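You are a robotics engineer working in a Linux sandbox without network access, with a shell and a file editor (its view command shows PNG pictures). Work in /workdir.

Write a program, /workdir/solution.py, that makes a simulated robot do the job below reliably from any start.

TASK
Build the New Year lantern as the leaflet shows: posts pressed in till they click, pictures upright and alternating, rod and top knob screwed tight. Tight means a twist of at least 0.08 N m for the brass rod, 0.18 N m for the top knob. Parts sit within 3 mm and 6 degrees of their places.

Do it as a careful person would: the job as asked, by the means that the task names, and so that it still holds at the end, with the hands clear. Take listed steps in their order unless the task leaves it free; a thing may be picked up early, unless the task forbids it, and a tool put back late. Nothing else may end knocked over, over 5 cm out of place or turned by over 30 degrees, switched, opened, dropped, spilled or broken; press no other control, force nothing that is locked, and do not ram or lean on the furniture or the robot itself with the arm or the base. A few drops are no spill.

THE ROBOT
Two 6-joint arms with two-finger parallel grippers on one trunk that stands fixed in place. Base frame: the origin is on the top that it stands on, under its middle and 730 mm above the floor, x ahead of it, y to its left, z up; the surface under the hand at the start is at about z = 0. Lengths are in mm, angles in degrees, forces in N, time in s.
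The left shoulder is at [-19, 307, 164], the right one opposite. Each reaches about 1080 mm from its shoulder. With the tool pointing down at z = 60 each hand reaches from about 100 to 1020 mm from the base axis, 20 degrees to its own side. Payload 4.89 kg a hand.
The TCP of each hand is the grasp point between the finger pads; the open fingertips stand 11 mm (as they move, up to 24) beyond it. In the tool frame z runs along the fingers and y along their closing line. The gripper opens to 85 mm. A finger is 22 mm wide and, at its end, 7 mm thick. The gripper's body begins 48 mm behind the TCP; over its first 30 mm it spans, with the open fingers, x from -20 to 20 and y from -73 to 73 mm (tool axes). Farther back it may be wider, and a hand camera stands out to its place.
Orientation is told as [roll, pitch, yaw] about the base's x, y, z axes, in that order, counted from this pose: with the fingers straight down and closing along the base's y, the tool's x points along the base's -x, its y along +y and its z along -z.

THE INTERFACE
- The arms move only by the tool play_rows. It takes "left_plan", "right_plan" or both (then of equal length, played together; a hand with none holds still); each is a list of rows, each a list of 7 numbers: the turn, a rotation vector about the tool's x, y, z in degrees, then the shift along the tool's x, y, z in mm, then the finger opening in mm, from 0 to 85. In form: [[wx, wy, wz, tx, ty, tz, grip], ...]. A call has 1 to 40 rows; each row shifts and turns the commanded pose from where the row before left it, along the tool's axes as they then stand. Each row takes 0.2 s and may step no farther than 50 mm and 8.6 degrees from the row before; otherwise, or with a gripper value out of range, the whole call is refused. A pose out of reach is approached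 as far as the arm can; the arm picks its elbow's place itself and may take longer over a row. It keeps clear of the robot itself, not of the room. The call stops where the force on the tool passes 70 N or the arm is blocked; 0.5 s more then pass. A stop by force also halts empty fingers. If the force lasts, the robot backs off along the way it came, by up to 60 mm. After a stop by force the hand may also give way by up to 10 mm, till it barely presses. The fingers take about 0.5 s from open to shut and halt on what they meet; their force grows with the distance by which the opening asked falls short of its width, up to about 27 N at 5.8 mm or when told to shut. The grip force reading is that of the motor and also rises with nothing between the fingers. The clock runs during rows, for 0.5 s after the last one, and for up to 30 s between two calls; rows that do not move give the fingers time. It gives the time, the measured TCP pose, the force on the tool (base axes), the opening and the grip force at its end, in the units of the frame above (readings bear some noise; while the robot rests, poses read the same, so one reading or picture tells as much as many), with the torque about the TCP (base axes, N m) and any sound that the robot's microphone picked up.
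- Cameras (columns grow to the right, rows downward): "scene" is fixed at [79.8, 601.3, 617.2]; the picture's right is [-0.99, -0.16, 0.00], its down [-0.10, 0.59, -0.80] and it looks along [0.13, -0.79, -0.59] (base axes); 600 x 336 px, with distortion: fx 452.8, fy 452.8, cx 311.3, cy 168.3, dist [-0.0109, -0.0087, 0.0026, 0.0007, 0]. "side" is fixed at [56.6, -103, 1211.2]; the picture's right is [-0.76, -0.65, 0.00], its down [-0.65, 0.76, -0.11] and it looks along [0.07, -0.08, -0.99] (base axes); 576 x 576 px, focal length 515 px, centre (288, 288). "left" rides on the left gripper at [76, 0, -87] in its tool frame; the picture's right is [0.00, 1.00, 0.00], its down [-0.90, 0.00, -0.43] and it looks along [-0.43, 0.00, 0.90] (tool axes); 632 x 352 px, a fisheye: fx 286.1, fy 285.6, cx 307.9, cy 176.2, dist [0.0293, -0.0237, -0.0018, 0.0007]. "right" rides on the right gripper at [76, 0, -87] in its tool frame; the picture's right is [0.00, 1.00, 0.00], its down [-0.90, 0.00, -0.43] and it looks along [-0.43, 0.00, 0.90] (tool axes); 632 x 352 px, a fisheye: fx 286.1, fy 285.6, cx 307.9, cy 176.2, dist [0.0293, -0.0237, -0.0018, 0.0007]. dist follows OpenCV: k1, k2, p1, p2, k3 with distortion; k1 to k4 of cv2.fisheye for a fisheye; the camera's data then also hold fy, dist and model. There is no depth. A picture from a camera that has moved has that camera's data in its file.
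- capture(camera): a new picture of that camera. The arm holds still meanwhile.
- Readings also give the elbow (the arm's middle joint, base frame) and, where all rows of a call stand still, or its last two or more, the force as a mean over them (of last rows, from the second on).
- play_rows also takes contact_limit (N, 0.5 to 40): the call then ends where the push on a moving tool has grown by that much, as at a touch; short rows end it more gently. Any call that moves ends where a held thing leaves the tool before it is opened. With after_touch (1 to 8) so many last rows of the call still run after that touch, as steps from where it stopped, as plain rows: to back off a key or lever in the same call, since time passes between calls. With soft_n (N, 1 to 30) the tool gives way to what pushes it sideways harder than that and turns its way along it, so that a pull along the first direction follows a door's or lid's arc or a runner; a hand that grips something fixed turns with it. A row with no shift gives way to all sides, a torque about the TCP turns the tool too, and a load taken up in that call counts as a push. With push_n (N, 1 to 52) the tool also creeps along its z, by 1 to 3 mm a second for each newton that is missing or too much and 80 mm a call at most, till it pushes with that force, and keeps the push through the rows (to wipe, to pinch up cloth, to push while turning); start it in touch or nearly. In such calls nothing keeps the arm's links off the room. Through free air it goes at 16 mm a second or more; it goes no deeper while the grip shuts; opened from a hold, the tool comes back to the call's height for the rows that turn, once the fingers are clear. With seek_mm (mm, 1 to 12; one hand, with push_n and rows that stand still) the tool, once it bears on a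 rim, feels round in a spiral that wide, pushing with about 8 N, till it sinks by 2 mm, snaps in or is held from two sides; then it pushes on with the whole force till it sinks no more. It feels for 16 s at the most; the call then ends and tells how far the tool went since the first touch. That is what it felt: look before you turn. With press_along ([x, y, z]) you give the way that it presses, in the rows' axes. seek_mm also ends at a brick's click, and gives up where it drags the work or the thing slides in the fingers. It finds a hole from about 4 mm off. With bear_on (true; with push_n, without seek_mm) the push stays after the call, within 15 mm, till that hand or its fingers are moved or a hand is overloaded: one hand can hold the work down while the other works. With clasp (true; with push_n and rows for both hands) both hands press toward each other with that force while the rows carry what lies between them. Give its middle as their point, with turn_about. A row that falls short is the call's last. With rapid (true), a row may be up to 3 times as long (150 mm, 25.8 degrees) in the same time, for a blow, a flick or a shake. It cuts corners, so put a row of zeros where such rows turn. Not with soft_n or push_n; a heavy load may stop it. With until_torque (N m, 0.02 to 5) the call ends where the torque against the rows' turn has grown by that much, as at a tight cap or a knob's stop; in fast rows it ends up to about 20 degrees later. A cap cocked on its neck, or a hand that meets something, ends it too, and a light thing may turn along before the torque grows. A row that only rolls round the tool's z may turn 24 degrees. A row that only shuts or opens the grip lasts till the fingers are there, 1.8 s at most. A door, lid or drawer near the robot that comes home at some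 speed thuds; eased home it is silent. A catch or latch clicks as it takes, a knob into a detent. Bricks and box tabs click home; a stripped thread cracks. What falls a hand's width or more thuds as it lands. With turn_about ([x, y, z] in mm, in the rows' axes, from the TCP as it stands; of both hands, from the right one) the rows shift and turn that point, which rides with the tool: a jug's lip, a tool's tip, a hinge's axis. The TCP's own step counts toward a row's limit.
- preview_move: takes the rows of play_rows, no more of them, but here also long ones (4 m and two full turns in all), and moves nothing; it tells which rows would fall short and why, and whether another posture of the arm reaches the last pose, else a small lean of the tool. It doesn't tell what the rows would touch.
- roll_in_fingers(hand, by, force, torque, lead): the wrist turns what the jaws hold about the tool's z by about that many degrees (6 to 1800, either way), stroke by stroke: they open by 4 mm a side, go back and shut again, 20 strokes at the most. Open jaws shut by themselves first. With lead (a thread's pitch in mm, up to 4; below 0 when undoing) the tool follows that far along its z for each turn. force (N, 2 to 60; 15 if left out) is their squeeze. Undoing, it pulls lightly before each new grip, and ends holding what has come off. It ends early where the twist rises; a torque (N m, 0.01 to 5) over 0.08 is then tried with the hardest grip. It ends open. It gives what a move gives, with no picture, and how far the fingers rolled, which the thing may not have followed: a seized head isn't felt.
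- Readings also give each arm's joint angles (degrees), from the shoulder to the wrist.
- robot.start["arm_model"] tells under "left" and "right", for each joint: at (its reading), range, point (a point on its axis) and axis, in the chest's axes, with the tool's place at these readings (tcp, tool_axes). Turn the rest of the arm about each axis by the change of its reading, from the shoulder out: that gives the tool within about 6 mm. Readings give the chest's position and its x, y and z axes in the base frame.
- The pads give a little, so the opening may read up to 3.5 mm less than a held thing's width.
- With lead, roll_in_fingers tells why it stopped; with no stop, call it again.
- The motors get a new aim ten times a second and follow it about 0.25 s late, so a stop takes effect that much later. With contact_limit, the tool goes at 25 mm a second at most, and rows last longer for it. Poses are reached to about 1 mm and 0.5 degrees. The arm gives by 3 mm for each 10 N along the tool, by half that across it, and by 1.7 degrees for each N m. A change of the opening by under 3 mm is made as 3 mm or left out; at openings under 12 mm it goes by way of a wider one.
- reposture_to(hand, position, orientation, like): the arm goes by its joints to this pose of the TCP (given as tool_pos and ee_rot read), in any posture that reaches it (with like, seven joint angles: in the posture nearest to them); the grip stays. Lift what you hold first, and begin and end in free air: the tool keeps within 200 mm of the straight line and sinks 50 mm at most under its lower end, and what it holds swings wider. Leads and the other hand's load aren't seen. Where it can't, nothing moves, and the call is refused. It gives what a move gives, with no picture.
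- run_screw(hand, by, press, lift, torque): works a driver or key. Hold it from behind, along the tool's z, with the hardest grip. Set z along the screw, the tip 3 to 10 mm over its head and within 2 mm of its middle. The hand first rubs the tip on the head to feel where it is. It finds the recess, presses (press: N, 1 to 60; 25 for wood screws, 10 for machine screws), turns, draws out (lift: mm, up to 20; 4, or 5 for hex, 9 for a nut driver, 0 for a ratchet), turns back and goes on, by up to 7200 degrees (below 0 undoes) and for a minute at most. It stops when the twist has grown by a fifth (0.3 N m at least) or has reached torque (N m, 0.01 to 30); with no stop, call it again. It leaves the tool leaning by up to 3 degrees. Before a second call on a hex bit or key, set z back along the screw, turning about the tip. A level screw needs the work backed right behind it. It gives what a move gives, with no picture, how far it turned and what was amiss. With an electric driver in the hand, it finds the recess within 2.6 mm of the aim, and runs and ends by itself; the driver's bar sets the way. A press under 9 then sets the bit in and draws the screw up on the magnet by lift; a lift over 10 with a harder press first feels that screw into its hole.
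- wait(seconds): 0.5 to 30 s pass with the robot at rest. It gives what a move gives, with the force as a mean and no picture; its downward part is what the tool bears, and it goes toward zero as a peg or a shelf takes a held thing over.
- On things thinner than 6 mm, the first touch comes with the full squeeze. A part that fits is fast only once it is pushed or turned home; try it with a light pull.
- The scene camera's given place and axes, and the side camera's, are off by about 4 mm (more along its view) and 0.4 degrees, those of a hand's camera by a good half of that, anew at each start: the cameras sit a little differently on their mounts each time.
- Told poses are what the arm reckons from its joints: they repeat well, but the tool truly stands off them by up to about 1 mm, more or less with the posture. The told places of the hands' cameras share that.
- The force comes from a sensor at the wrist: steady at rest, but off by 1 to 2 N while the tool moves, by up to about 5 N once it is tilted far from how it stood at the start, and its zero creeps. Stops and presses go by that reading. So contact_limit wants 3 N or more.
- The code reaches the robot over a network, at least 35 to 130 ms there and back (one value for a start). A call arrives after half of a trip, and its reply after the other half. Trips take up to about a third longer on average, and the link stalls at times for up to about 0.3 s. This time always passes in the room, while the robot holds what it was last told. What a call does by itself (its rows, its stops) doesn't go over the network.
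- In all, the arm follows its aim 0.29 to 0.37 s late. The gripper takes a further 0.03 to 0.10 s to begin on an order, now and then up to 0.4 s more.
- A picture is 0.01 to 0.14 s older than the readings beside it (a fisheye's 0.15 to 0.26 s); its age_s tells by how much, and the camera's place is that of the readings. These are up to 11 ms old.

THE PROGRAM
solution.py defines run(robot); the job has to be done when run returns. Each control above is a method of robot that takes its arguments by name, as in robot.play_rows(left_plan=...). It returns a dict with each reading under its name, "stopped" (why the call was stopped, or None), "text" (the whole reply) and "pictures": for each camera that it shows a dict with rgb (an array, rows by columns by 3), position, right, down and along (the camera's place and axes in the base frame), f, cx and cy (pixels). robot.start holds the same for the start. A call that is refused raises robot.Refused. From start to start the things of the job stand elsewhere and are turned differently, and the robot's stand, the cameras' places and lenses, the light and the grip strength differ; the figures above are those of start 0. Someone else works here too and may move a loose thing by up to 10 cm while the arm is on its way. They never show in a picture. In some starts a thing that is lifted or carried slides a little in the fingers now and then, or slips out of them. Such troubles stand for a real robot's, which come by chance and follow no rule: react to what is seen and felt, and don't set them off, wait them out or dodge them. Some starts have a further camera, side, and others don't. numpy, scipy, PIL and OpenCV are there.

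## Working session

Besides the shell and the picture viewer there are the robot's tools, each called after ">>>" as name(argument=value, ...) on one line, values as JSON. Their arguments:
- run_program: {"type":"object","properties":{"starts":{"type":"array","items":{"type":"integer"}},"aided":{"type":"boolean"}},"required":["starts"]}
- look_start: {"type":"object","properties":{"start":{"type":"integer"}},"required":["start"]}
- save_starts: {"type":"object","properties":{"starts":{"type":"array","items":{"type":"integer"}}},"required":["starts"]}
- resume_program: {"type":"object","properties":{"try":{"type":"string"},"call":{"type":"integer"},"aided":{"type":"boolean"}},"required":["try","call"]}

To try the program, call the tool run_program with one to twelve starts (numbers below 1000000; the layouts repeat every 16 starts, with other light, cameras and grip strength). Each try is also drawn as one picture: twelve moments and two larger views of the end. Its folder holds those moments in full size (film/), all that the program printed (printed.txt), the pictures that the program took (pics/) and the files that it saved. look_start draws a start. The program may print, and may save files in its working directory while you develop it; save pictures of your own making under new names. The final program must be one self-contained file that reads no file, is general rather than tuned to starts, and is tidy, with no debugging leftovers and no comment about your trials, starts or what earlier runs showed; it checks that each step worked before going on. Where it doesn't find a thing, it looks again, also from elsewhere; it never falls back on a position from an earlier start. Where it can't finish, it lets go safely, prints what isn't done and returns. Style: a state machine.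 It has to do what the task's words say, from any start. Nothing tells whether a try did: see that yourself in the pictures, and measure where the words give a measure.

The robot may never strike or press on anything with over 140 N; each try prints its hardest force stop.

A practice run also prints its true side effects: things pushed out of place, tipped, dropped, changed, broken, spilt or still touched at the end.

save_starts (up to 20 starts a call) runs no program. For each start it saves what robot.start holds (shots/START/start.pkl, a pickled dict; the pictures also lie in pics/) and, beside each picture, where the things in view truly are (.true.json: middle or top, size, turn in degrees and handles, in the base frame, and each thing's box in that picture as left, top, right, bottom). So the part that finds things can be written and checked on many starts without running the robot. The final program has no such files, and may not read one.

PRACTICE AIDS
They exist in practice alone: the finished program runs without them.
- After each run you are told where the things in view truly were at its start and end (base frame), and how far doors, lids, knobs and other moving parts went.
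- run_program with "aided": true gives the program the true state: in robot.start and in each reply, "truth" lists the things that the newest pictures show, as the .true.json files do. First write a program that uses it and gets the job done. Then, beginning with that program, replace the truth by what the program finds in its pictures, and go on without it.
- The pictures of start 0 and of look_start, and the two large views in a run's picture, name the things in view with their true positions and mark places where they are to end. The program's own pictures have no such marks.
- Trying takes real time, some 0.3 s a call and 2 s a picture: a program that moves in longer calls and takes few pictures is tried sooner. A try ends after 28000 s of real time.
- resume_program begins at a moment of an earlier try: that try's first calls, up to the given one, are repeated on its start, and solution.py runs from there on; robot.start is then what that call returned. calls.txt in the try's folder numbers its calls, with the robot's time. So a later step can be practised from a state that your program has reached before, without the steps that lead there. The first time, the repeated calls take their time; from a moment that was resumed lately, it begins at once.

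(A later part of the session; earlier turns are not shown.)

```bash
cd /workdir && cat src/f_eye.py src/h_hand.py
```

```text
# ---------------------------------------------------------------- looking

TABLE_SPOTS = np.array([(x, y, 20) for x in range(-60, 700, 40) for y in range(-1100, 320, 40)], float)
HULL_STEP, HULL_LEVELS = 20.0, vec(12, 35, 65, 100, 140, 185, 235, 290)
GOOD_FIT = 0.42


class Sighting(collections.namedtuple("Sighting", "pose on_edges tone")):
    """A fitted pose, the share of the outline that lies on edges there, and the share that has the right colour."""

    @property
    def good(self):
        if self.tone is None:
            return self.on_edges > GOOD_FIT
        return self.tone > 0.4 and self.on_edges > GOOD_FIT * (1.4 - self.tone)


def sight(view, camera, spots, blockers):
    """How well a hand camera at this pose would see each spot, from 0 to 1."""
    rays, centres = spots - camera.p, blockers[:, :3] - camera.p
    away = np.linalg.norm(rays, axis=1)
    along = unit(rays) @ centres.T
    passing = np.sum(centres ** 2, 1) - along ** 2
    covered = np.any((passing < blockers[:, 3] ** 2) & (along > 0) & (along < away[:, None]), 1)
    return view.shows(view.pixels(spots, camera)) * ~covered * np.minimum(1, -rays[:, 2] / away * (520 / away) ** 2)


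def vantages(swings, count=900):
    """Joint angles that hold the hand high over the table."""
    draw = np.random.default_rng(0).uniform
    for _ in range(count):
        lift, bend = draw(-25, 40), draw(25, 115)
        q = vec(swings[int(draw(0, len(swings)))], lift, 0, bend, lift + bend + draw(-55, 45), draw(45, 135),
                draw(-160, 160))
        points, tool = chain(q)
        if 380 < tool.p[2] < 680 and (points[5] - ARM_BASE) @ heading(q[0]) > 130:
            yield q


def arm_bulk(q):
    return np.vstack([PEDESTAL, arm_balls(chain(q)[0])[:-5]])


def clutter_seen(views, known):
    """Solids for what stands on the table besides the known things: all that no view looks past to bare wood."""
    cells = np.dstack(np.meshgrid(*[np.arange(a, b, HULL_STEP) for a, b in zip(TABLE_LOW + 20, TABLE_HIGH + (0, 300))],
                                  indexing="ij"))
    points = np.concatenate([np.broadcast_to(cells, (len(HULL_LEVELS), *cells.shape)),
                             np.broadcast_to(HULL_LEVELS[:, None, None, None], (len(HULL_LEVELS), *cells.shape[:2], 1))], 3)
    free = np.zeros(points.shape[:3], bool)
    for view in views:
        wood = cv2.erode(((view.colours[..., 0] > 0.4) * view.open).astype(np.uint8), np.ones((5, 5), np.uint8))
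        free |= sample(wood, view.pixels(points), cv2.INTER_NEAREST) > 0
    height = vec(0, HULL_LEVELS + 15)[np.cumprod(~free, 0).sum(0)]
    ground = points[0].reshape(-1, 3)
    footprints = np.vstack([known, solid(ARM_BASE, 0, SHOULDER_SWEEP), solid((0, 0), 0, 70)])
    height[footprint_gaps(ground, footprints).reshape(height.shape) < 38] = 0
    table = np.flatnonzero(free[0][(cells[:, 0, 0] > 100) & (cells[:, 0, 0] < 520)].mean(0) > 0.4)
    edge = cells[0, table.min(), 1] - HULL_STEP
    height[:, :table.min() + 3] = 0
    labels, _ = ndimage.label(height)
    height[np.bincount(labels.ravel())[labels] < 4] = 0
    height = ndimage.maximum_filter(height, 2)[1::2, 1::2]
    centres = cells[1::2, 1::2] - HULL_STEP / 2
    solids = [solid(centres[at], height[at], 0, (HULL_STEP, HULL_STEP)) for at in zip(*np.nonzero(height))]
    return np.vstack(solids + [solid((300, edge - 500), 12, 0, (600, 500))]), edge


class Eye:
    """Takes pictures with the hand cameras, and finds and measures things in them."""

    def __init__(self, arm, world):
        self.arm, self.world = arm, world
        self.mount = CAMERA_MOUNT
        self.lens = View(arm.robot.start["pictures"]["right"], arm.tool)

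    def snap(self, hand="right"):
        picture = self.arm.robot.capture(camera=hand)["pictures"][hand]
        reply = self.arm.reply
        view = View(picture, read_tool(reply, hand), reply[hand + "_finger_gap"],
                    self.mount if hand == "right" else CAMERA_MOUNT)
        view.hide(np.vstack([MAST, arm_bulk(self.arm.joints), arm_bulk(vec(reply["left_joint angles"])) * (1, -1, 1, 1)]))
        return view

    def look_round(self, count, seen, swings=None, interest=1.0):
        """Views from the high places that add most to what has been seen of the table's spots."""
        room = self.arm.room()
        least = vec(22, -math.inf if swings is not None else 10, 8)
        swings = np.arange(-120.0, 70, 10) if swings is None else swings
        places = np.array([q for q in vantages(swings) if np.all(room(q) > least)]).reshape(-1, 7)
        sights = np.array([sight(self.lens, tool_at(q) @ CAMERA_MOUNT, TABLE_SPOTS,
                                 np.vstack([self.world.fixed, arm_bulk(q)])) for q in places])
        untried, views = np.ones(len(places), bool), []
        while len(views) < count and untried.any():
            gain = (interest * np.exp(-seen) * (1 - np.exp(-sights))).sum(1)
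            best = np.argmax(untried * (gain + 1e-6) / (900 + np.abs(places - self.arm.joints).max(1)))
            way = find_route(self.arm.joints, places[best], room, tries=0)
            if way is None and abs(places[best, 0] - self.arm.joints[0]) > 5:
                untried &= places[:, 0] != places[best, 0]
            untried[best] = False
            if way is not None and self.arm.follow(way):
                views.append(self.snap())
                seen += sights[best]
        return views

    def look_at(self, point, distance, yaw=None, lean=0.0):
        """A view of the point from about this far, yaw and lean, or from as near to that as there is room."""
        room, now = self.arm.room(), self.arm.joints
        sides = (-0.9, 0.9) if self.arm.held and self.arm.held.kind.radius > 40 else (0,)
        options = []
        for turned, leant, away, aside in itertools.product(range(-180, 180, 20), (0, -20, -40, 20, 40), (1, 1.3, 1.7), sides):
            axes = tool_axes(turned + (yaw or 0), lean + leant)
            camera = Pose(R=axes) @ CAMERA_MOUNT
            q = joints_for(Pose(point - camera.p - away * distance * camera.R @ unit(vec(aside, 0, 1)), axes))
            if q is not None:
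                change = np.abs(q - now).max() / 4 if yaw is None else abs(turned)
                options.append((change + 1.5 * abs(leant) + 100 * away, q))
        fitting = (q for _, q in sorted(options, key=lambda option: option[0]) if np.all(room(q) > (18, 6, 5))
                   and sight(self.lens, tool_at(q) @ CAMERA_MOUNT, point[None], arm_bulk(q))[0] > 0)
        for q in itertools.islice(fitting, 12):
            way = find_route(self.arm.joints, q, room, tries=0)
            if way is not None and self.arm.follow(way):
                return self.snap()
        return None

    def look_about(self, point, distance, stances):
        """Views of the point, each from a stance: a turn from where the hand is, a share of the distance, a lean."""
        yaw, way = bearing(-self.arm.tool.R[:, 0]), 1 if self.arm.joints[6] > 0 else -1
        views = [self.look_at(point, share * distance, yaw + way * turned, lean) for turned, share, lean in stances]
        return [view for view in views if view]

    def shape_of(self, members):
        """The outline function of some things together, in the frame of the first."""
        if len(members) == 1:
            return members[0].kind.outline
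        seats = [members[0].pose.inverse() @ thing.pose for thing in members]
        solids = np.vstack([thing.solids(seat) for thing, seat in zip(members, seats)])

        def shape(eye):
            outline = np.vstack([moved(seat, thing.kind.outline(seat.inverse()(eye)))
                                 for thing, seat in zip(members, seats)])
            return outline[~hidden(outline[:, :3], eye, solids)]

        return shape

    def blockers(self, members, views):
        """The solids of the other things that may hide these."""
        solids, middle = self.world.known(members), members[0].pose.p
        reach = max(norm((view.camera.p - middle)[:2]) for view in views) + 110
        return solids[footprint_gaps(middle[None], solids, nearest=False)[0] < reach]

    def likeness(self, views, thing, pose, blockers):
        """The share of the thing's body that has its colour in the views, or None where it is out of sight."""
        points = pose(thing.kind.core)
        shares = vec([], *[sample(view.colours, view.pixels(points))[in_sight(view, points, blockers)] @ thing.kind.colour
                           for view in views])
        return float(np.minimum(shares, 1).mean()) if len(shares) > 3 else None

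    def sighting(self, views, members, shifts, turns, slack):
        """Fits the pose of the first of some things, near where it is thought to be, to the views."""
        thing, shape, blockers = members[0], self.shape_of(members), self.blockers(members, views)
        pose = search_outline(views, shape, thing.pose, shifts, turns, blockers)
        pose, on_edges, _ = fit_outline(views, shape, pose, slack, blockers)
        return Sighting(pose, on_edges, self.likeness(views, thing, pose, blockers) if len(members) == 1 else None)

    def measure(self, views, thing, shifts=disc(0), turns=(0,), slack=None):
        """Looks for a thing, with all that it holds, near where it should be; notes where it is if it is found."""
        seen = self.sighting(views, self.world.group(thing), shifts, turns, thing.slack if slack is None else slack)
        note("measure", thing, seen.pose, seen.on_edges, seen.tone, views, None, seen.good)
        if seen.good:
            thing.put(seen.pose, thing.holder)
        return seen.good

    def confirm(self, view, thing, *search, **options):
        """Measures a thing that has to be there; one that has just been searched for is believed without that."""
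        believed, thing.just_found = thing.just_found, False
        if not self.measure([view], thing, *search, **options) and not believed:
            raise Missing(thing)

    def upright_lead(self, views, pane, blockers):
        """How much busier the band near a pane's top looks than the same band near its bottom, from -1 to 1."""
        busy = []
        for band in (TELLING_BAND, 2 * pane.kind.middle - TELLING_BAND):
            spreads = []
            for view in views:
                side = pane.pose.R[:, 1] @ unit(view.camera.p - pane.pose(pane.kind.middle))
                points = pane.pose(band + (0, math.copysign(2, side), 0))
                points = points[in_sight(view, points, blockers)]
                if abs(side) > 0.3 and len(points) > 0.4 * len(band):
                    spreads.append(norm(sample(view.tones, view.pixels(points)).std(0)))
            busy.append(np.median(spreads) if spreads else 0.025)
        return (busy[0] - busy[1]) / sum(busy)

    def candidates(self, views, thing, centre, reach, guesses):
        """Sightings of a thing, however it lies, within reach of the centre; the most convincing first."""
        kind, members, last = thing.kind, self.world.group(thing), thing.pose
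        others = [other for other in self.world.things if other.pose and other not in members]
        thing.put(Pose())
        coloured = [member for member in members if member.kind not in (RACK, STAND)] or members
        backdrops = [Backdrop(view, others, np.max([member.kind.colour for member in coloured], 0)) for view in views]
        solids = np.vstack([member.solids() for member in coloured])
        if len(members) > 1 or kind in (RACK, STAND):
            drawn = [Pose()], (last.yaw - 28, last.yaw + 28), 0
        else:
            drawn = [Pose(), kind.lying or Pose()], (0, 360), 90 if kind.lying else 15
        poses = likely_poses(backdrops, solids, *drawn, centre, reach) + [(guess, None) for guess in guesses]
        if kind.lying and kind is not TUBE:
            poses += [(kind.flipped(pose), score) for pose, score in poses if score is not None]
        turns = range(-30, 30, 3) if kind.fold == 6 and len(members) == 1 else range(-6, 7, 2)
        found, around = [], self.world.known(members)
        for pose, score in poses:
            thing.put(kind.flipped(pose) if kind is TUBE and pose.tilt > 90 else pose)
            free = self.sighting(views, members, disc(8, 1.3), turns, vec(6, 6, 6, 6, 6, 6 * bool(kind.fold))).pose
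            rest = kind.resting(free, 10)
            for variant in [rest] * bool(rest) + [free] * (not kind.resting(free)):
                thing.put(variant)
                seen = self.sighting(views, members, disc(4 * (variant is rest)), (0,), thing.slack)
                thing.put(seen.pose)
                gap = point_gaps(thing.points, around).min()
                afloat, sunk = variant is free and gap > 10, max(0, -gap - 3) * (score is not None)
                lead = self.upright_lead(views, thing, self.blockers(members, views)) if kind in PANES else 0.0
                merit = (score or 0.1) + seen.on_edges + 0.5 * (seen.tone or 0.5) + 0.3 * lead
                found.append((merit - 0.2 * afloat - 0.03 * sunk, seen))
        thing.put(last)
        found.sort(key=lambda pair: -pair[0])
        note("candidates", thing, centre, reach, guesses, views, found)
        return [seen for _, seen in found]

    def search(self, thing, guesses=()):
        """Finds a thing anew, near where it was last or else anywhere on the table; tells whether it did."""
        kind, last, seen = thing.kind, thing.pose, np.zeros(len(TABLE_SPOTS))
        centre = last(kind.middle) * (1, 1, 0) if last else ARM_BASE * (1, 1, 0)
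        sides, views = ((0, 1, 0), (110, 1, -15), (220, 1, 0)), []
        for reach in (230, 450, FAR) if last else (FAR, FAR):
            near = np.linalg.norm(TABLE_SPOTS - centre, axis=1) < reach
            views += self.look_about(centre, 380, sides) if reach < 300 else self.look_round(5, seen, None, near + 0.02)
            tried = []
            for far in self.candidates(views, thing, centre, reach, guesses) if views else ():
                middle = far.pose(kind.middle)
                if len(tried) < 2 and (far.tone or 1) > 0.3 and all(norm(middle - other) > 40 for other in tried):
                    tried.append(middle)
                    thing.put(far.pose)
                    close = self.look_about(middle, 200 + kind.radius, sides)
                    best = self.candidates(close, thing, middle, 40, [far.pose, *guesses])[0] if len(close) > 1 else far
                    if best.good and best.on_edges > 0.45:
                        thing.put(best.pose)
                        thing.just_found = True
                        return True
            thing.put(last)
        return False

    def settle_on(self, views, thing):
        """Lays a roughly placed thing on its edges in several far views."""
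        members = self.world.group(thing)
        shape, blockers = self.shape_of(members), self.world.known(members)
        views = sorted((view for view in views if view.shows(view.pixels(thing.pose(thing.kind.skin))).mean() > 0.6),
                       key=lambda view: norm(view.camera.p - thing.pose.p))[:4]
        if views:
            pose = search_outline(views, shape, thing.pose, disc(18, 2), range(-10, 11, 2), blockers)
            thing.put(fit_outline(views, shape, pose, thing.slack, blockers, (3, 2))[0])

    def calibrate(self, base):
        """Fits the camera's place on the hand to views of the base from several sides."""
        views = self.look_about(base.pose((0, 0, BASE_TOP)), 190, (
            (0, 1, 0), (80, 1.6, 0), (160, 1, -20), (240, 1, 0), (240, 1.2, -55), (300, 1.05, 25), (40, 1.2, -50)))
        if len(views) < 5:
            raise Trouble("there is no room to look at the base")
        self.confirm(views[0], base, disc(12), range(-8, 9, 2))
        pose, on_edges, mount = fit_outline(views, BASE.outline, base.pose, base.slack, self.blockers([base], views),
                                            (9, 6, 4, 3, 2, 2), vec(3, 3, 3, 0.5, 0.5, 0.5))
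        note("calibrate", base, pose, on_edges, CAMERA_MOUNT.inverse() @ mount)
        if on_edges < GOOD_FIT:
            raise Trouble("the views of the base do not agree")
        base.put(pose)
        self.mount = mount


# ---------------------------------------------------------------- handling the parts

NUDGES = [reach * heading(angle + 40 * reach) for reach in (0.7, 1.4, 2.1) for angle in (0, 180, 60, 240, 120, 300)]
SLIDES = np.linspace(0 * UP, -20 * UP, 21)
HOVER = 24.0


class Hand:
    """Takes, fits, presses and screws the parts."""

    def __init__(self, arm, eye, planner):
        self.arm, self.eye, self.planner, self.world = arm, eye, planner, arm.world
        self.doubt = 1.0

    def go(self, tool):
        try:
            self.arm.travel(tool)
        except Trouble as trouble:
            self.planner.failed += [] if isinstance(trouble, Missing) else [tool]
            raise

    def approach(self, thing, grip, way_in):
        """Brings the open fingers near the thing and measures it from there; a pane is not looked at edge-on."""
        arm, eye, near = self.arm, self.eye, thing.pose @ grip.tool + BACK_OFF * way_in
        arm.opening = grip.opening
        if thing.kind in PANES and grip.width < 10:
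            room, asides = arm.room(), [near + side * near.R[:, 1] + 10 * UP for side in (-40, 40, -25, 25)]
            near = next((tool for tool in asides if np.all(room(joints_for(tool)) > (10, 6, 4))), near)
        self.go(near)
        view = eye.snap()
        if thing.holder is None:
            turns = range(-6, 7, 2) if thing.kind.fold or thing.pose.tilt > 15 else (0,)
            eye.confirm(view, thing, disc(3 if thing.just_found else 16, 1.25), turns)
            return
        eye.confirm(view, thing.holder, disc(12, 1.5), (-4, -2, 0, 2, 4))
        play = thing.kind in PANES
        along_slot = np.outer(np.linspace(-12, 12, 25) * play, thing.pose.R[:, 0])
        eye.confirm(view, thing, along_slot, slack=vec(3, 0.4, 0, 0.5, 0.1, 0.3) * play)

    def close_on(self, thing, grip, way_in):
        """Closes the fingers on a thing that has just been measured."""
        arm, tool = self.arm, thing.pose @ grip.tool
        arm.ease(tool + (BACK_OFF - 8) * way_in)
        if not arm.line(tool, 5, contact_limit=5) and norm(arm.tool.p - tool.p) > 1.5:
            arm.shift(BACK_OFF / 2 * way_in, 10)
            self.planner.failed.append(tool + 5 * UP)
            raise Missing(thing, "cannot be reached as it seemed")
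        gently = thing.kind is TUBE or thing.kind in PANES and grip.width > 10
        arm.set_fingers(grip.width - 3.5 if gently else 0)
        note("grasp", thing, grip, arm)
        if not max(0.6, arm.opening + 0.6, grip.width - 5) < arm.gap < grip.width + 3:
            arm.set_fingers(grip.opening)
            arm.shift(BACK_OFF * way_in, 15)
            raise Missing(thing, "is not between the fingers")

    def take(self, thing, grip, way_in):
        """Measures a thing, grips it and lifts it free."""
        arm = self.arm
        self.approach(thing, grip, way_in)
        lift, self.doubt = self.planner.lift(thing), 1.0 if thing.pose.tilt < 4 else 2.5
        self.close_on(thing, grip, way_in)
        meant, found = grip.tool.inverse(), arm.tool.inverse() @ thing.pose
        swivel = turn(rotvec_of(found.R @ meant.R.T) * (0, 1, 0))
        thing.put(arm.tool @ Pose((found.p[0], meant.p[1], found.p[2]), swivel @ meant.R), arm)
        arm.held, arm.grip = thing, grip
        arm.least_gap = max(arm.opening + 0.25 * (arm.gap - arm.opening), arm.gap - 3)
        arm.shift(lift * UP, 10)

    def let_go(self, pose, holder=None):
        thing, self.arm.held = self.arm.held, None
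        thing.put(pose, holder)
        self.arm.set_fingers(self.arm.grip.opening)

    def draw_back(self):
        """Lifts the hand, with what it holds, out of whatever it may be in, but no farther than to a touch."""
        arm = self.arm
        arm.aim = arm.tool
        if not arm.held and arm.gap > arm.opening + 1:
            arm.set_fingers(arm.gap + 10)
        if arm.room()(arm.joints)[0] < 15:
            arm.shift((self.planner.lift(arm.held) if arm.held else 40) * UP, 5, contact_limit=8)

    def tow(self, holder, tow):
        """Slides a holder over the table."""
        arm = self.arm
        self.approach(tow.handle, tow.grip, tow.way_in)
        self.close_on(tow.handle, tow.grip, tow.way_in)
        hold = holder.pose.inverse() @ arm.tool
        tools = [holder.pose @ tow.path[0].inverse() @ pose @ hold for pose in tow.path]
        arm.play([a.towards(b, k / 4) for a, b in zip(tools, tools[1:]) for k in (1, 2, 3, 4)], contact_limit=10)
        pose = arm.tool @ hold.inverse()
        holder.put(flat(pose.p, pose.yaw))
        arm.set_fingers(tow.grip.opening)
        arm.shift(BACK_OFF * UP, 12)
        self.eye.confirm(self.eye.snap(), holder, disc(14, 1.5), range(-6, 7, 2))

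    def measure_held(self, view, gauged=False):
        """Finds how the held thing sits in the fingers: as it was taken, or slid down in them."""
        thing, doubt = self.arm.held, self.doubt
        taken, height = thing.seat, thing.pose.p[2]
        turns, twist = (np.arange(-15, 16, 1.5), 2) if thing.kind is ROOF else ((0,), 0.5 * bool(thing.kind.fold))
        slid = not gauged and self.eye.measure([view], thing, SLIDES, turns, doubt * vec(0.3, 0.3, 3, 0.2, 0.2, twist))
        if not slid or thing.pose.p[2] > height - 2.5 and doubt == 1:
            thing.seat = taken
            if not self.eye.measure([view], thing, disc(0), turns, doubt * vec(0.8, 0.8, 0.2, 0.3, 0.3, twist)):
                raise Trouble(f"the {thing.kind.name} is not seen in the fingers")

    def gauge(self, pose):
        """Touches the held thing down at a pose that lies on a known surface, which tells how far it hangs down."""
        arm, tool = self.arm, self.tool_for(pose)
        arm.ease(tool + (arm.aim.p[2] - tool.p[2]) * UP)
        above = arm.aim
        self.lower(tool, limit=4, beyond=6)
        arm.held.put(arm.held.pose + (pose.p[2] - arm.held.pose.p[2]) * UP, arm)
        arm.line(above, 10)

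    def tool_for(self, pose):
        """The tool pose that holds the held thing at this pose."""
        return pose @ self.arm.held.seat.inverse()

    def lower(self, tool, gates=(), limit=5.0, beyond=1.5):
        """Goes straight down to the tool pose, slowly past the gates; gives the height at which a touch stopped it."""
        heights, z = [], self.arm.aim.p[2] - tool.p[2]
        while z > -beyond:
            z = max(-beyond, z - np.clip(np.abs(z - vec(gates, 0)).min() - 4, 1.2, 4.8))
            heights.append(z)
        self.arm.play([tool + z * UP for z in heights], contact_limit=limit)
        note("lower", self.arm, tool)
        return self.arm.tool.p[2] - tool.p[2]

    def feel_in(self, goal, gates, beyond, within):
        """Lowers the held thing to its goal, and feels round where it catches on a rim. Gives the tool pose there."""
        arm, caught = self.arm, math.inf
        tool = centre = self.tool_for(goal)
        stretch = vec(2, 0.8, 0) if arm.held.kind in PANES else 1.0
        while True:
            left = self.lower(tool, vec(gates, caught), beyond=beyond)
            if left < max(within, min(gates, default=0) - 3.5):
                return tool
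            if left < caught - 3:
                caught, centre, nudges = left, tool, list(NUDGES)
            if not nudges:
                raise Trouble(f"the {arm.held.kind.name} does not go in")
            tool = centre + goal.R @ (nudges.pop(0) * stretch)
            arm.play([arm.aim + 3 * UP] + 2 * [tool + (caught + 3) * UP])

    def press(self, top, force):
        """Presses straight down on a point with the shut fingertips; tells whether it snapped."""
        arm = self.arm
        merit = self.planner.judge(0, ())
        tools = [Pose(top + fingertip(0) * UP, tool_axes(yaw)) for yaw in range(0, 360, 15)]
        tool = max(tools, key=lambda at: merit([at + z * UP for z in (12, 30, 50)]) - at.gap_to(arm.tool)[1] / 400)
        arm.opening, arm.snapped = 0.0, False
        self.go(tool + 30 * UP)
        arm.ease(tool + 8 * UP)
        self.lower(tool, limit=6, beyond=12)
        for push in (force * 0.5, force * 0.75, force):
            if not arm.snapped:
                arm.play([arm.aim] * 8, push_n=push)
        arm.line(tool + 45 * UP, 15)
        return arm.snapped

    def screw(self, torque):
        """Turns what is between the fingers, and leaves them open; tells whether it came this tight."""
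        arm = self.arm
        for _ in range(5):
            arm.reply = arm.robot.roll_in_fingers(hand="right", by=1080, force=15, torque=torque, lead=1.25)
            arm.aim, arm.opening = arm.tool, min(arm.gap, 85.0)
            note("screw", arm)
            why = arm.reply["stopped"] or ""
            if "torque asked for" in why or "nothing" in why:
                return "torque asked for" in why
        return False
```

```bash
cd /workdir && cat src/g_plan.py src/d_parts.py
```

```text
# ---------------------------------------------------------------- choosing grips

PAD = np.array([(x, 0, z) for x in np.linspace(-11, 11, 12) for z in np.linspace(-36, 0, 19)])
ANY_YAW = [flat((0, 0), yaw) for yaw in range(0, 360, 15)]
ANY_LEAN = (0, 15, -15, 30, -30, 45, -45, -60)
SIDE_LEANS = (45, -45, 60, -60, 30, -30, 0)
TOW_LEANS = (0, -25, 25, -40, 40, -50, 50)
COMFORT = vec(7, 14, 12)
BACK_OFF = 55.0
# The rack's slots are open at their ends, so a pane can only turn the rack on the spot or pull it along its length.
PANE_STEPS = (flat((0, 16)), flat((0, -16)), flat((0, 0), 10), flat((0, 0), -10))
ALL_STEPS = (*PANE_STEPS, flat((16, 0)), flat((-16, 0)))


def lengthwise(kind, *heights):
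    """Places along a part that lies, named by their heights on it when it stands."""
    return [flat((kind.height / 2 - z, 0), yaw) for z in heights for yaw in (0, 180)]


def crosswise(*ys):
    return [flat((0, y), yaw) for y in ys for yaw in (-90, 90)]


# How to take a part that rests so: its width there, the heights between which the pads lie, the places and leans
# of the hand, and how much wider than the part the fingers open.
Hold = collections.namedtuple("Hold", "kinds width low top places leans spare rest", defaults=[Pose()])
HOLDS = [
    Hold([BASE], 8, 27.5, 37, ANY_YAW, ANY_LEAN, 26),
    Hold([ROD], 14, 118, 155, ANY_YAW, ANY_LEAN[:-1], 18),
    Hold([RING], 58, 1.5, 10, ANY_YAW, (-60, -66, -54, 0, 30, -30), 18),
    Hold([TUBE], 55, 32, 70, ANY_YAW, (-60, -66, -54, 45, 55, 0, 25, -25, -42), 20),
    Hold([POST], 14, 68, 101, ANY_YAW, ANY_LEAN[:-1], 14),
    Hold([CROWN], 34.6, 1.5, 10, [side_place(k) @ turned for k in range(6) for turned in ANY_YAW[::12]],
         (-33, 33, -42, 42, -24, 24), 14),
    Hold(PANES, 4, 105, 126, ANY_YAW[::12], (-20, 20, -28, 28, -36, 36, -45, 45), 11),
    Hold([ROOF], 33, 44.5, 56, ANY_YAW, ANY_LEAN, 20),
    Hold([JADE], 30, 1.5, 10, ANY_YAW, ANY_LEAN, 20),
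    Hold([KNOB], 28, 2, 16, ANY_YAW, ANY_LEAN, 20),
    Hold([STAND], 78, 3, 20, crosswise(-74, 74), TOW_LEANS, 7),
    Hold([RACK], 62, 10, 30, crosswise(-72, -36, 0, 36, 72), TOW_LEANS, 16)]
FALLEN_HOLDS = [
    Hold([ROD], 14, 1.2, 10, lengthwise(ROD, 95), SIDE_LEANS, 14, ROD.lying),
    Hold([TUBE], 55, 15.5, 32, lengthwise(TUBE, 45), SIDE_LEANS, 20, TUBE.lying),
    Hold([POST], 14, 1.2, 10, lengthwise(POST, 84, 55, 28), SIDE_LEANS, 14, POST.lying),
    Hold([KNOB], 28, 5, 16, lengthwise(KNOB, 8), SIDE_LEANS, 20, KNOB.lying),
    Hold(PANES, 52, 0.5, 4, lengthwise(BLOSSOM, 95, 63, 118), SIDE_LEANS, 14, BLOSSOM.lying),
    Hold(PANES, 4, 36, 52, lengthwise(BLOSSOM, 105, 70), SIDE_LEANS, 14, Pose((63, 0, 26), ON_SIDE))]

Grip = collections.namedtuple("Grip", "tool width opening cost")
Move = collections.namedtuple("Move", "grip goal way_in way_out merit")
Tow = collections.namedtuple("Tow", "handle grip way_in path")


def tow_path(start, steps, linked, lack):
    """A short chain of linked poses, made of these steps, to one that lacks nothing; or None."""
    queue, seen = [(0, 0, 0, [start], None)], {(0, 0, 0)}
    while queue and len(seen) < 3000:
        *_, cost, path, last = heapq.heappop(queue)
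        for step in steps:
            pose = path[-1] @ step
            cell = tuple(np.rint(vec((pose.p - start.p)[:2], wrap(pose.yaw - start.yaw)) / 10))
            fresh = cell not in seen
            seen.add(cell)
            if fresh and linked(path[-1], pose):
                spent, left = cost + (1 if step is last else 3), lack(pose)
                if left <= 0:
                    return path + [pose]
                heapq.heappush(queue, (spent + left / 10, len(seen), spent, path + [pose], step))
    return None


def pinch(place, low, top, lean, width):
    """The tool pose whose pads reach down to low and have the place in the middle of what they touch below top."""
    axes = tool_axes(place.yaw, lean)
    pad = (PAD + fingertip(width) * UP) @ axes.T
    floor = pad[:, 2].min()
    touching = pad[pad[:, 2] < floor + top - low]
    return Pose(vec(place.p[:2] - touching[:, :2].mean(0), low - floor), axes)


def symmetries(kind):
    return ANY_YAW[::len(ANY_YAW) // kind.fold] if kind.fold else ANY_YAW


@functools.cache
def upright_grips(kind):
    """The ways to take a part that stands upright, as tool poses in its own frame."""
    return [Grip(pinch(place, hold.low, hold.top, lean, hold.width), hold.width, hold.width + hold.spare, 0.04 * rank)
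            for hold in HOLDS if kind in hold.kinds for place in hold.places for rank, lean in enumerate(hold.leans)]


@functools.cache
def fallen_grips(kind):
    """The same for a part that has fallen over."""
    grips = []
    for hold in (hold for hold in FALLEN_HOLDS if kind in hold.kinds):
        for (spot, place), (rank, lean) in itertools.product(enumerate(hold.places), enumerate(hold.leans)):
            tool = hold.rest.inverse() @ pinch(place, hold.low, hold.top, lean, hold.width)
            if solid_gaps(placed(tool, HAND_BODY), kind.blocks).min() > 3:
                grips += [Grip(turned @ tool, hold.width, hold.width + hold.spare, 0.04 * rank + 0.12 * (spot // 2))
                          for turned in symmetries(kind)]
    return grips


def from_above(tool, grip):
    """Whether the hand points down, with its fingers about level and clear of the table."""
    if tool.R[2, 2] > -0.3 or abs(tool.R[2, 1]) > 0.5:
        return False
    corner = vec(-11, -grip.opening / 2 - 7) @ np.abs(tool.R[2, :2]) + fingertip(grip.width) * tool.R[2, 2]
    return tool.p[2] + corner > 0.2


def grips_on(thing):
    pose, kind = thing.pose, thing.kind
    grips = upright_grips(kind) * (pose.tilt < 75) + fallen_grips(kind) * (pose.tilt > 15)
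    return [grip for grip in grips if from_above(pose @ grip.tool, grip)]


def pose_key(pose):
    return np.rint(np.append(pose.p, 100 * pose.R) + 0.123).astype(int).tobytes()


def alike(a, b):
    return norm(a.p - b.p) < 25 and np.trace(a.R.T @ b.R) > 2.94


class Planner:
    """Chooses how to take a thing so that it can also be put where it has to go."""

    def __init__(self, arm, world):
        self.arm, self.world = arm, world
        self.failed = []

    def judge(self, opening, ignore):
        """A function that tells how comfortably the hand gets through some tool poses; below 0 it doesn't."""
        room, known = self.world.room(opening, ignore=ignore), {}
        low, high = self.world.swing_range(self.arm.joints[0], ignore)

        def comfort(tool):
            key = pose_key(tool)
            if key not in known:
                q = joints_for(tool)
                barred = q is None or not low < q[0] < high or any(alike(tool, bad) for bad in self.failed)
                known[key] = -1.0 if barred else float(np.min((room(q) - (0.5, 2, 0)) / COMFORT))
            return known[key]

        def merit(tools):
            values = []
            for tool in tools:
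                values.append(min(comfort(tool), 2.0))
                if values[-1] < 0:
                    return -1.0
            return min(*values, 1.0) + 0.15 * np.mean(values)

        return merit

    @staticmethod
    def way(tool, merit, up):
        """The merit of going straight up from the tool pose and of the better way to back off, and that way."""
        straight = [tool + z * UP for z in np.linspace(5, up, 2 + int(up / 45))]
        if joints_for(tool - 4 * UP) is None or merit(straight) < 0:
            return -1.0, UP
        return max(((merit(straight + [tool + along * s for s in (BACK_OFF / 2, BACK_OFF)]), along)
                    for along in (UP, -tool.R[:, 2])), key=lambda pair: pair[0])

    def lift(self, thing):
        """How far a thing has to go straight up to come free of what it stands in or on."""
        points, solids = np.vstack([thing.points, thing.pose.p]), self.world.known(self.world.group(thing))
        under = footprint_gaps(points, solids, nearest=False) < 0
        return 20 + (solids[:, 8] - points[:, 2:])[under].max(initial=0)

    def judges(self, thing, grips):
        return {opening: self.judge(opening, self.world.group(thing)) for opening in {grip.opening for grip in grips}}

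    def placings(self, thing, goals, rise, upright, grips):
        """The moves that bring the thing, once held, down from rise above one of the goals; the best first."""
        judges, known, moves = self.judges(thing, grips), {}, []
        for grip, goal in itertools.product(grips, goals):
            tool, merit = goal @ grip.tool, judges[grip.opening]
            if not from_above(tool, grip) or upright and tool.R[2, 2] > -0.999:
                continue
            key = (grip.opening, pose_key(tool))
            if key not in known:
                value, way_out = self.way(tool, merit, rise)
                if upright and value >= 0:
                    rolled = [Pose(tool.p + 5 * UP, yawed(angle) @ tool.R) for angle in range(-100, 101, 20)]
                    value = min(value, merit(rolled))
                known[key] = (value - abs(joints_for(tool + 5 * UP)[6]) / 1200, way_out) if value >= 0 else None
            if known[key]:
                moves.append(Move(grip, goal, UP, known[key][1], max(0.0, known[key][0])))
        return sorted(moves, key=lambda move: -move.merit)

    def takings(self, thing):
        """The grips by which the thing can be lifted, each with its merit and the way to come at it."""
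        grips, pose, lift = grips_on(thing), thing.pose, self.lift(thing)
        judges = self.judges(thing, grips)
        takings = [(grip, *self.way(pose @ grip.tool, judges[grip.opening], lift)) for grip in grips]
        return [taking for taking in takings if taking[1] >= 0]

    def in_reach(self, thing, holder, pose):
        """Whether a thing could be lifted with ease, were its holder at this pose."""
        start = holder.pose
        holder.put(pose)
        merits = [merit for _, merit, _ in self.takings(thing)]
        holder.put(start)
        return max(merits, default=0) > 0.5

    def moves(self, thing, goals, rise, upright=False):
        """The moves that lift the thing and bring it down from rise above one of the goals; the best first."""
        if thing is self.arm.held:
            return self.placings(thing, goals, rise, upright, [self.arm.grip._replace(tool=thing.seat.inverse())])
        takings, moves = {grip: (merit, way_in) for grip, merit, way_in in self.takings(thing)}, []
        for move in self.placings(thing, goals, rise, upright, list(takings)):
            taking, way_in = takings[move.grip]
            merit = 0.7 * min(taking, move.merit) + 0.15 * (taking + move.merit)
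            moves.append(move._replace(way_in=way_in, merit=merit * (1 - move.grip.cost)))
        return sorted(moves, key=lambda move: -move.merit)

    def reaches(self, tool, opening):
        """Whether there is a plain route from where the arm is to this tool pose."""
        return find_route(self.arm.joints, joints_for(tool), self.world.room(opening), tries=0) is not None

    def passable(self, thing, moves, rise):
        """The best of the moves for which there are routes to the thing and with it to the goal, or None."""
        held, lift, rejected = thing is self.arm.held, self.lift(thing), []
        for move in moves:
            taking, giving = thing.pose @ move.grip.tool, move.goal @ move.grip.tool
            if len(rejected) > 24:
                break
            if any(alike(tool, bad) for bad in rejected for tool in (taking, giving)):
                continue
            room = self.world.room_holding(thing, move.grip.tool.inverse(), move.grip.width)
            lifted = self.arm.joints if held else joints_for(taking + lift * UP)
            if not held and not self.reaches(taking + BACK_OFF * move.way_in, move.grip.opening):
                rejected.append(taking)
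            elif find_route(lifted, joints_for(giving + rise * UP), room, tries=0) is None:
                rejected.append(giving)
            else:
                return move
        return None

    def tow(self, holder, handles, lack, table_edge, ignore=()):
        """How to slide a holder by one of the handles to a pose that lacks nothing, were some things out of the way.

        Where no one grip gets it there, this is the first leg of the way. None where there is no way.
        """
        start, group, opening = holder.pose, self.world.group(holder), upright_grips(handles[0].kind)[0].opening
        steps = ALL_STEPS if holder in handles else PANE_STEPS
        others = np.vstack([self.world.solids([*group, *ignore]), solid((0, 0), 0, 62), solid(ARM_BASE, 0, 85),
                            solid((300, table_edge - 470), 0, 0, (600, 500))])
        others = others[footprint_gaps(start.p[None], others, nearest=False)[0] < 420]
        rim = holder.kind.skin[holder.kind.skin[:, 2] == 0]
        least = min(6.0, footprint_gaps(start(rim), others).min() - 1)
        towing = self.judge(opening, [*group, *ignore])
        riders = np.vstack([holder.kind.blocks] + [rider.solids(rider.seat) for rider in group[1:]])

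        def clear(_, pose):
            return footprint_gaps(pose(rim), others).min() >= least

        def holds(tow, pose):
            tool = pose @ start.inverse() @ tow.handle.pose @ tow.grip.tool
            return (towing([tool, tool + BACK_OFF * UP]) >= 0 and
                    solid_gaps(arm_balls(chain(joints_for(tool))[0]), solids_at(pose, riders)).min() > 2)

        def path_by(tows):
            linked = lambda a, b: clear(a, b) and any(holds(tow, b) and holds(tow, a) for tow in tows)
            return tow_path(start, steps, linked, lack)

        def reached(tow):
            return ignore or self.reaches(tow.handle.pose @ tow.grip.tool + BACK_OFF * tow.way_in, opening)

        def leg(tow, path):
            return tow._replace(path=list(itertools.takewhile(functools.partial(holds, tow), path)))

        free, rated = tow_path(start, steps, clear, lack), []
        for handle in handles if free else ():
            taking = self.judge(opening, [handle, *ignore])
            for grip in grips_on(handle):
                merit, way_in = self.way(handle.pose @ grip.tool, taking, 10)
                tow = Tow(handle, grip, way_in, None)
                rated.append((merit, merit + holds(tow, free[-1]) - norm(handle.pose.p - start.p) / 400, tow))
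        takeable = [tow for merit, _, tow in sorted(rated, key=lambda entry: -entry[1]) if merit >= 0]
        for tow in filter(reached, takeable[:10 if steps is PANE_STEPS else 3]):
            path = path_by([tow])
            if path:
                return tow._replace(path=path)
        path = takeable and steps is ALL_STEPS and path_by([tow for *_, tow in rated])
        legs = sorted((leg(tow, path) for tow in takeable if path), key=lambda tow: -len(tow.path))
        return next((tow for tow in legs if len(tow.path) > 1 and reached(tow)), None)


# ---------------------------------------------------------------- the parts

def lathe(*steps):
    """Solids for stacked cylinders, each given as radius, bottom and top."""
    return np.vstack([solid((0, 0), top, radius, bottom=bottom) for radius, bottom, top in steps])


def solids_at(pose, solids):
    """Solids of an upright thing, in the frame that its pose is given in."""
    out = solids.copy()
    out[:, :2] = solids[:, :2] @ pose.R[:2, :2].T + pose.p[:2]
    out[:, 2:4] = solids[:, 2:4] @ pose.R[:2, :2].T
    out[:, 7:] += pose.p[2]
    return out


def point_gaps(points, solids):
    points = np.reshape(points, (-1, 3))
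    return solid_gaps(np.c_[points, np.zeros(len(points))], solids).min(1)


def footprint_gaps(points, solids, nearest=True):
    """Level distances from the points to the solids, or to the nearest of them."""
    gaps = solid_gaps(np.c_[points[:, :2], np.zeros((len(points), 2))],
                      np.c_[solids[:, :7], np.tile((-1e3, 1e3), (len(solids), 1))])
    return gaps.min(1, initial=1e3) if nearest else gaps


def skin_of(block):
    """Points all over a solid's side."""
    x, y, cos, sin, half_x, half_y, radius, bottom, top = block
    if radius > max(half_x, half_y):
        count = max(6, round(radius / 4))
        rim = radius * np.array([heading(360 * k / count)[:2] for k in range(count)])
    else:
        corners = np.array([(-1, -1), (1, -1), (1, 1), (-1, 1)]) * (half_x + radius, half_y + radius)
        rim = np.vstack([np.linspace(a, b, math.ceil(norm(b - a) / 27), endpoint=False)
                         for a, b in zip(corners, np.roll(corners, -1, 0))])
    rim = rim @ np.array([[cos, sin], [-sin, cos]]) + (x, y)
    levels = np.linspace(bottom, top, math.ceil((top - bottom) / 30) + 1)
    return np.vstack([np.c_[rim, np.full(len(rim), z)] for z in levels])


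def box_edges(half_x, half_y, bottom, top, spacing=4.0):
    uprights = [segment((sx * half_x, sy * half_y, bottom), (sx * half_x, sy * half_y, top), (sx, sy, 0), 0, spacing)
                for sx in (-1, 1) for sy in (-1, 1)]
    return np.vstack([rectangle(half_x, half_y, z, 0, spacing) for z in (bottom, top)] + uprights)


def paint(**shares):
    return np.array([shares.get(colour, 0.0) for colour in COLOURS], np.float32)


ON_SIDE = np.array([[0.0, 0.0, -1.0], [0.0, 1.0, 0.0], [1.0, 0.0, 0.0]])
ON_FACE = ON_SIDE @ yawed(-90)


class Kind:
    """A part's shape and look. Its own frame stands upright under its middle."""

    def __init__(self, name, blocks, colour, edges, fold=0, turned=()):
        self.name, self.blocks, self.colour, self.edges = name, blocks, colour, edges
        self.fold, self.turned = fold, turned
        self.skins = [skin_of(block) for block in blocks]
        self.skin = np.vstack(self.skins)
        self.core = np.vstack([0.85 * skin + 0.15 * skin.mean(0) for skin in self.skins])
        self.height = blocks[:, 8].max()
        self.middle = self.height / 2 * UP
        self.radius = np.linalg.norm(self.skin[:, :2], axis=1).max()
        self.lying = None
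        if self.height > 2 * self.radius:
            self.lying = Pose((self.height / 2, 0, blocks[0, 5] if fold else self.radius), ON_FACE if fold else ON_SIDE)

    def resting(self, pose, within=3.0):
        """The exact pose of standing or lying on the table that this pose comes within so many mm and degrees of."""
        middle, slopes = pose(self.middle), np.degrees(np.arccos(np.clip(np.abs(pose.R[2]), 0, 1)))
        if pose.tilt < within:
            rest = flat(middle, pose.yaw)
        elif self.lying and (slopes[1] if self.fold else 90 - slopes[2]) < within:
            rest = flat(middle, bearing(-pose.R[:, 2])) @ self.lying
        else:
            return None
        return rest if abs(rest(self.middle)[2] - middle[2]) < within else None

    def flipped(self, pose):
        return pose @ Pose(2 * self.middle, turn((180, 0, 0)))

    def outline(self, eye):
        """The edges that an eye at this place in the part's frame can see."""
        outline = np.vstack([self.edges] + [flanks(eye, *step) for step in self.turned])
        return outline[~hidden(outline[:, :3], eye, self.blocks)]


def turned_kind(name, colour, steps, *edges):
    return Kind(name, lathe(*steps), colour, np.vstack(edges), turned=[s for s in steps if s[2] - s[1] > 7])


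def hexagon_solids(radius, bottom, top, inner=0.0):
    """Three boxes that fill a hexagon, or six that make a hexagonal frame."""
    apothem, within = radius * 0.866, inner * 0.866
    if not inner:
        return np.vstack([solid((0, 0), top, 0, (radius / 2, apothem), 60 * k, bottom) for k in range(3)])
    return np.vstack([solid((apothem + within) / 2 * heading(30 + 60 * k), top, 0,
                            (radius / 2, (apothem - within) / 2), 120 + 60 * k, bottom) for k in range(6)])


def side_place(k, z=0.0):
    return flat(PANE_APOTHEM * heading(30 + 60 * k), 120 + 60 * k, z)


POST_CIRCLE, PANE_APOTHEM = 70.0, 60.6
BASE_TOP, CROWN_SEAT = 25.7, 116.0
MAHOGANY, BRASS = paint(dark=1, red=0.6, white=0.4), paint(gold=1)

BASE = Kind("base", np.vstack([hexagon_solids(94, 0, 8), hexagon_solids(88, 8, BASE_TOP), lathe((4, BASE_TOP, 37))]),
            MAHOGANY, np.vstack([sixfold(circle(4.9, BASE_TOP, 1, (POST_CIRCLE, 0), 12)), hexagon(88, BASE_TOP),
                                 sixfold(moved(side_place(0), rectangle(27, 2.8, BASE_TOP, 1, 5)))]), 6)
CROWN = Kind("crown", hexagon_solids(90, 0, 10, 50), MAHOGANY,
             np.vstack([sixfold(circle(5.7, 10, 0, (POST_CIRCLE, 0), 12)), hexagon(90, 10), hexagon(50, 10),
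                        sixfold(moved(side_place(0), rectangle(27.5, 3.25, 10, 0, 5)))]), 6)
ROOF = Kind("roof", np.vstack([hexagon_solids(80, 0, 18), hexagon_solids(100, 18, 20), lathe((62, 20, 27), (38, 27, 35),
                                                                                          (16.5, 35, 56))]),
            paint(red=1, dark=0.3), np.vstack([hexagon(100, 20), circle(16.5, 56), circle(7.8, 56, 1)]), 6)
ROD = turned_kind("rod", BRASS, [(7, 0, 155), (4, 155, 175)], circle(7, 0), circle(7, 155), circle(3.3, 175, count=12))
RING = turned_kind("light ring", paint(white=1, gold=0.6), [(29, 0, 10), (24, 10, 20)], circle(29, 0, count=40),
                   circle(29, 10, count=40), circle(23.8, 20, count=32), circle(7.8, 20, 1))
TUBE = turned_kind("shade tube", paint(gold=1, dark=0.3), [(27.5, 0, 70)], circle(27.5, 0, count=40),
                   circle(27.5, 70, count=40), circle(25, 70, count=40))
POST = turned_kind("post", paint(dark=1, red=0.6, gold=0.3), [(4.4, 0, 10), (7, 10, 101), (4, 101, 113), (2.6, 113, 117)],
                   circle(4, 0, count=12), circle(7, 10, count=16), circle(7, 101, count=16), circle(2.5, 117, count=8),
                   *[circle(7, z, count=16) for z in (18.3, 21.3, 89.3, 92.3)])
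JADE = turned_kind("jade ring", paint(green=1), [(15, 0, 10)], circle(15, 0, count=32), circle(15, 10, count=32),
                   circle(4.9, 10, count=16))
KNOB = turned_kind("top knob", BRASS, [(13, 0, 16), (8.5, 16, 22), (4, 22, 28)], circle(13, 0, count=32),
                   circle(13, 16, count=32), circle(4, 28, count=16))
PANE_EDGES = np.vstack([box_edges(26, 2, 0, 126, 6)] + [segment((x, -1, z), (x, 1, z), (x / 26, 0, 0), spacing=0.17)
                                                        for x in (-26, 26) for z in (0, 126)])
BLOSSOM = Kind("blossom pane", solid((0, 0), 126, 0, (26, 2), bottom=0), paint(red=1, dark=0.7), PANE_EDGES, 2)
BAMBOO = Kind("bamboo pane", BLOSSOM.blocks, paint(cream=1, white=0.7, green=1), PANE_EDGES, 2)
PANES = (BLOSSOM, BAMBOO)
# A pane's picture begins nearer to its top than to its bottom, so this band is only blank at the bottom end.
TELLING_BAND = np.array([(x, 0, z) for x in range(-23, 24, 1) for z in np.arange(102.5, 111, 0.7)])
RACK_SLOTS = [flat((0, y), 0, 6) for y in (90, 54, 18, -18, -54, -90)]
RACK = Kind("rack", solid((0, 0), 30, 0, (31, 105), bottom=0), paint(wood=1),
            np.vstack([box_edges(31, 105, 0, 30, 5)] +
                      [segment((x, slot.p[1] + s * 2.5, 8), (x, slot.p[1] + s * 2.5, 30), (0, s, 0), 1)
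                       for slot in RACK_SLOTS for s in (-1, 1) for x in (-31, 31)]), 2)
POST_HOLES = [flat((x, y), 0, 10) for y in (60, 20, -20) for x in (-21, 21)]
ROD_HOLE = flat((0, -62), 0, 5)
STAND = Kind("stand", solid((0, 0), 20, 0, (39, 85), bottom=0), paint(wood=1), box_edges(39, 85, 0, 20, 5), 1)


class Thing:
    """A part, or a holder of parts, and where it is thought to be."""

    def __init__(self, kind, holder=None, seat=None):
        self.kind, self.holder, self.seat = kind, holder, seat
        self.just_found = False

    @property
    def pose(self):
        """Its pose in the base frame, or None while that is unknown."""
        if self.holder is None or self.seat is None:
            return self.seat
        return self.holder.pose and self.holder.pose @ self.seat

    @property
    def points(self):
        return self.pose(self.kind.skin)

    @property
    def slack(self):
        """How far each of its pose's six values may stray: along the table if it is level, else only a little."""
        plumb = np.abs(self.pose.R[2]) > 0.99999
        slack = vec(20 * ~plumb, 15 * plumb) if plumb.any() else np.full(6, 0.7)
        return slack * vec(np.ones(5), bool(self.kind.fold))

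    def put(self, pose, holder=None):
        self.holder, self.seat = holder, holder.pose.inverse() @ pose if holder else pose

    def solids(self, pose=None):
        pose = pose or self.pose
        if pose.tilt < 3:
            return solids_at(pose, self.kind.blocks)
        boxes = []
        for points in map(pose, self.kind.skins):
            centre, size, yaw = cv2.minAreaRect(points[:, :2].astype(np.float32))
            boxes.append(solid(centre, points[:, 2].max(), 0, vec(size) / 2, yaw, points[:, 2].min()))
        return np.vstack(boxes)
```

```bash
cd /workdir && for s in 0 1 5 6 7 8 10 11 12 13 14 15; do echo "== $s"; grep -n -E "Trouble|SABOTAGE|left the tool|not found" runs/034_start$s/printed.txt | cut -c1-150 | head -12; done
```

```text
== 0
378:[415 1251s]   stop: stopped in row 6 (right hand): the held thing left the tool F [0.6 0.  0.1] p [ 372.7 -576.5  110.9]
379:Trouble: the top knob slipped out of the fingers.
== 1
280:Trouble: the bamboo pane is not where it was.
295:Trouble: the bamboo pane is not between the fingers.
314:Trouble: the bamboo pane is not seen in the fingers.
323:Trouble: the bamboo pane is not seen in the fingers.
332:Trouble: the bamboo pane is not seen in the fingers.
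340:Trouble: the bamboo pane is not seen in the fingers.
348:Trouble: the bamboo pane is not seen in the fingers.
356:Trouble: the bamboo pane is not seen in the fingers.
364:Trouble: the bamboo pane is not seen in the fingers.
372:Trouble: the bamboo pane is not seen in the fingers.
380:Trouble: the bamboo pane is not seen in the fingers.
== 5
55:[90 378s]   stop: stopped in row 7 (right hand): the held thing left the tool F [ 0.7 -0.8  1. ] p [ 219.9 -951.2  144.3]
56:Trouble: the light ring slipped out of the fingers.
114:Trouble: the light ring does not go in.
173:[199 616s]   SABOTAGE row 1 of 40
174:Trouble: the post slipped out of the fingers.
209:Trouble: the post did not click.
238:Trouble: the post did not click.
254:[309 933s]   SABOTAGE row 12 of 28
255:Trouble: the post slipped out of the fingers.
271:[331 1005s]   stop: stopped in row 7 (right hand): the held thing left the tool F [ 0.6 -1.  -2. ] p [ 486.5 -571.7  168.9]
272:Trouble: the post slipped out of the fingers.
== 6
259:[283 867s]   SABOTAGE row 1 of 36
260:Trouble: the blossom pane slipped out of the fingers.
339:[366 1060s]   SABOTAGE row 6 of 19
340:Trouble: the bamboo pane slipped out of the fingers.
374:Trouble: the bamboo pane is not seen in the fingers.
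383:Trouble: the bamboo pane is not seen in the fingers.
392:Trouble: the bamboo pane is not seen in the fingers.
415:Trouble: the bamboo pane is not seen in the fingers.
435:Trouble: the roof is not where it was.
== 7
77:Trouble: the arm did not get through.
102:[136 503s]   stop: stopped in row 9 (right hand): the held thing left the tool F [-1.   1.5 -2.1] p [133.7 198.  176.6]
103:Trouble: the shade tube slipped out of the fingers.
118:[154 543s]   stop: stopped in row 4 (right hand): the held thing left the tool F [-1.1  0.9 -2.1] p [ 80.9 166.   57.7]
122:Trouble: the shade tube is not seen in the fingers.
131:Trouble: the shade tube is not seen in the fingers.
139:Trouble: the shade tube is not seen in the fingers.
147:Trouble: the shade tube is not seen in the fingers.
155:Trouble: the shade tube is not seen in the fingers.
165:Trouble: the shade tube slipped out of the fingers.
197:The shade tube was not found.
200:Trouble: the shade tube has not been seen.
== 8
113:Trouble: the shade tube does not go in.
135:Trouble: the post is not where it was.
342:Trouble: the rack is not where it was.
380:[395 1110s]   stop: stopped in row 7 (right hand): the held thing left the tool F [-1.4 -0.9 -0.9] p [ 226.2 -163.7  181.8]
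381:Trouble: the bamboo pane slipped out of the fingers.
396:Trouble: the bamboo pane is not between the fingers.
430:Trouble: the bamboo pane is not seen in the fingers.
439:Trouble: the bamboo pane is not seen in the fingers.
448:Trouble: the bamboo pane is not seen in the fingers.
456:Trouble: the bamboo pane is not seen in the fingers.
464:Trouble: the bamboo pane is not seen in the fingers.
472:Trouble: the bamboo pane is not seen in the fingers.
== 10
48:Trouble: the rod does not seem to sit in its place.
67:Trouble: the rod is not between the fingers.
90:Trouble: the arm did not get through.
98:Trouble: the rod is not between the fingers.
113:Trouble: the rod is not between the fingers.
135:Trouble: the rod is not between the fingers.
159:The rod was not found.
162:Trouble: the rod has not been seen.
174:Trouble: the rod cannot be taken as it seems to lie.
180:Trouble: the blossom pane is not where it was.
== 11
32:[69 199s]   SABOTAGE row 1 of 28
33:Trouble: the rod slipped out of the fingers.
112:Trouble: the rod does not go in.
159:Trouble: the rod does not go in.
206:Trouble: the rod does not go in.
223:Trouble: the stand is not where it was.
== 12
16:Trouble: the base is not between the fingers.
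== 13
55:[89 372s]   SABOTAGE row 4 of 32
56:Trouble: the light ring slipped out of the fingers.
117:[152 496s]   SABOTAGE row 3 of 33
118:Trouble: the shade tube slipped out of the fingers.
294:[314 862s]   SABOTAGE row 5 of 40
295:Trouble: the crown slipped out of the fingers.
423:[439 1165s]   SABOTAGE row 3 of 40
424:Trouble: the roof slipped out of the fingers.
456:[473 1243s]   SABOTAGE row 5 of 32
457:Trouble: the jade ring slipped out of the fingers.
== 14
21:Trouble: the base is not between the fingers.
77:Trouble: the base is not where it was.
96:The base was not found.
107:Trouble: the base is not where it was.
194:Trouble: the light ring does not go in.
202:Trouble: the light ring is not seen in the fingers.
210:Trouble: the light ring is not seen in the fingers.
218:Trouble: the light ring is not seen in the fingers.
226:Trouble: the light ring is not seen in the fingers.
234:Trouble: the light ring is not seen in the fingers.
242:Trouble: the light ring is not seen in the fingers.
250:Trouble: the light ring is not seen in the fingers.
== 15
44:[76 357s]   stop: stopped in row 8 (right hand): the held thing left the tool F [ 1.2 -2.4  1.3] p [ 496.7 -872.7  153.6]
45:Trouble: the light ring slipped out of the fingers.
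163:[192 631s]   SABOTAGE row 20 of 25
165:Trouble: the post slipped out of the fingers.
210:Trouble: the post did not click.
234:Trouble: the post is not between the fingers.
270:Trouble: the post is not between the fingers.
303:Trouble: the post is not between the fingers.
315:Trouble: the post cannot be taken as it seems to lie.
330:Trouble: the post cannot be taken as it seems to lie.
342:Trouble: the post cannot be taken as it seems to lie.
357:Trouble: the post cannot be taken as it seems to lie.
```

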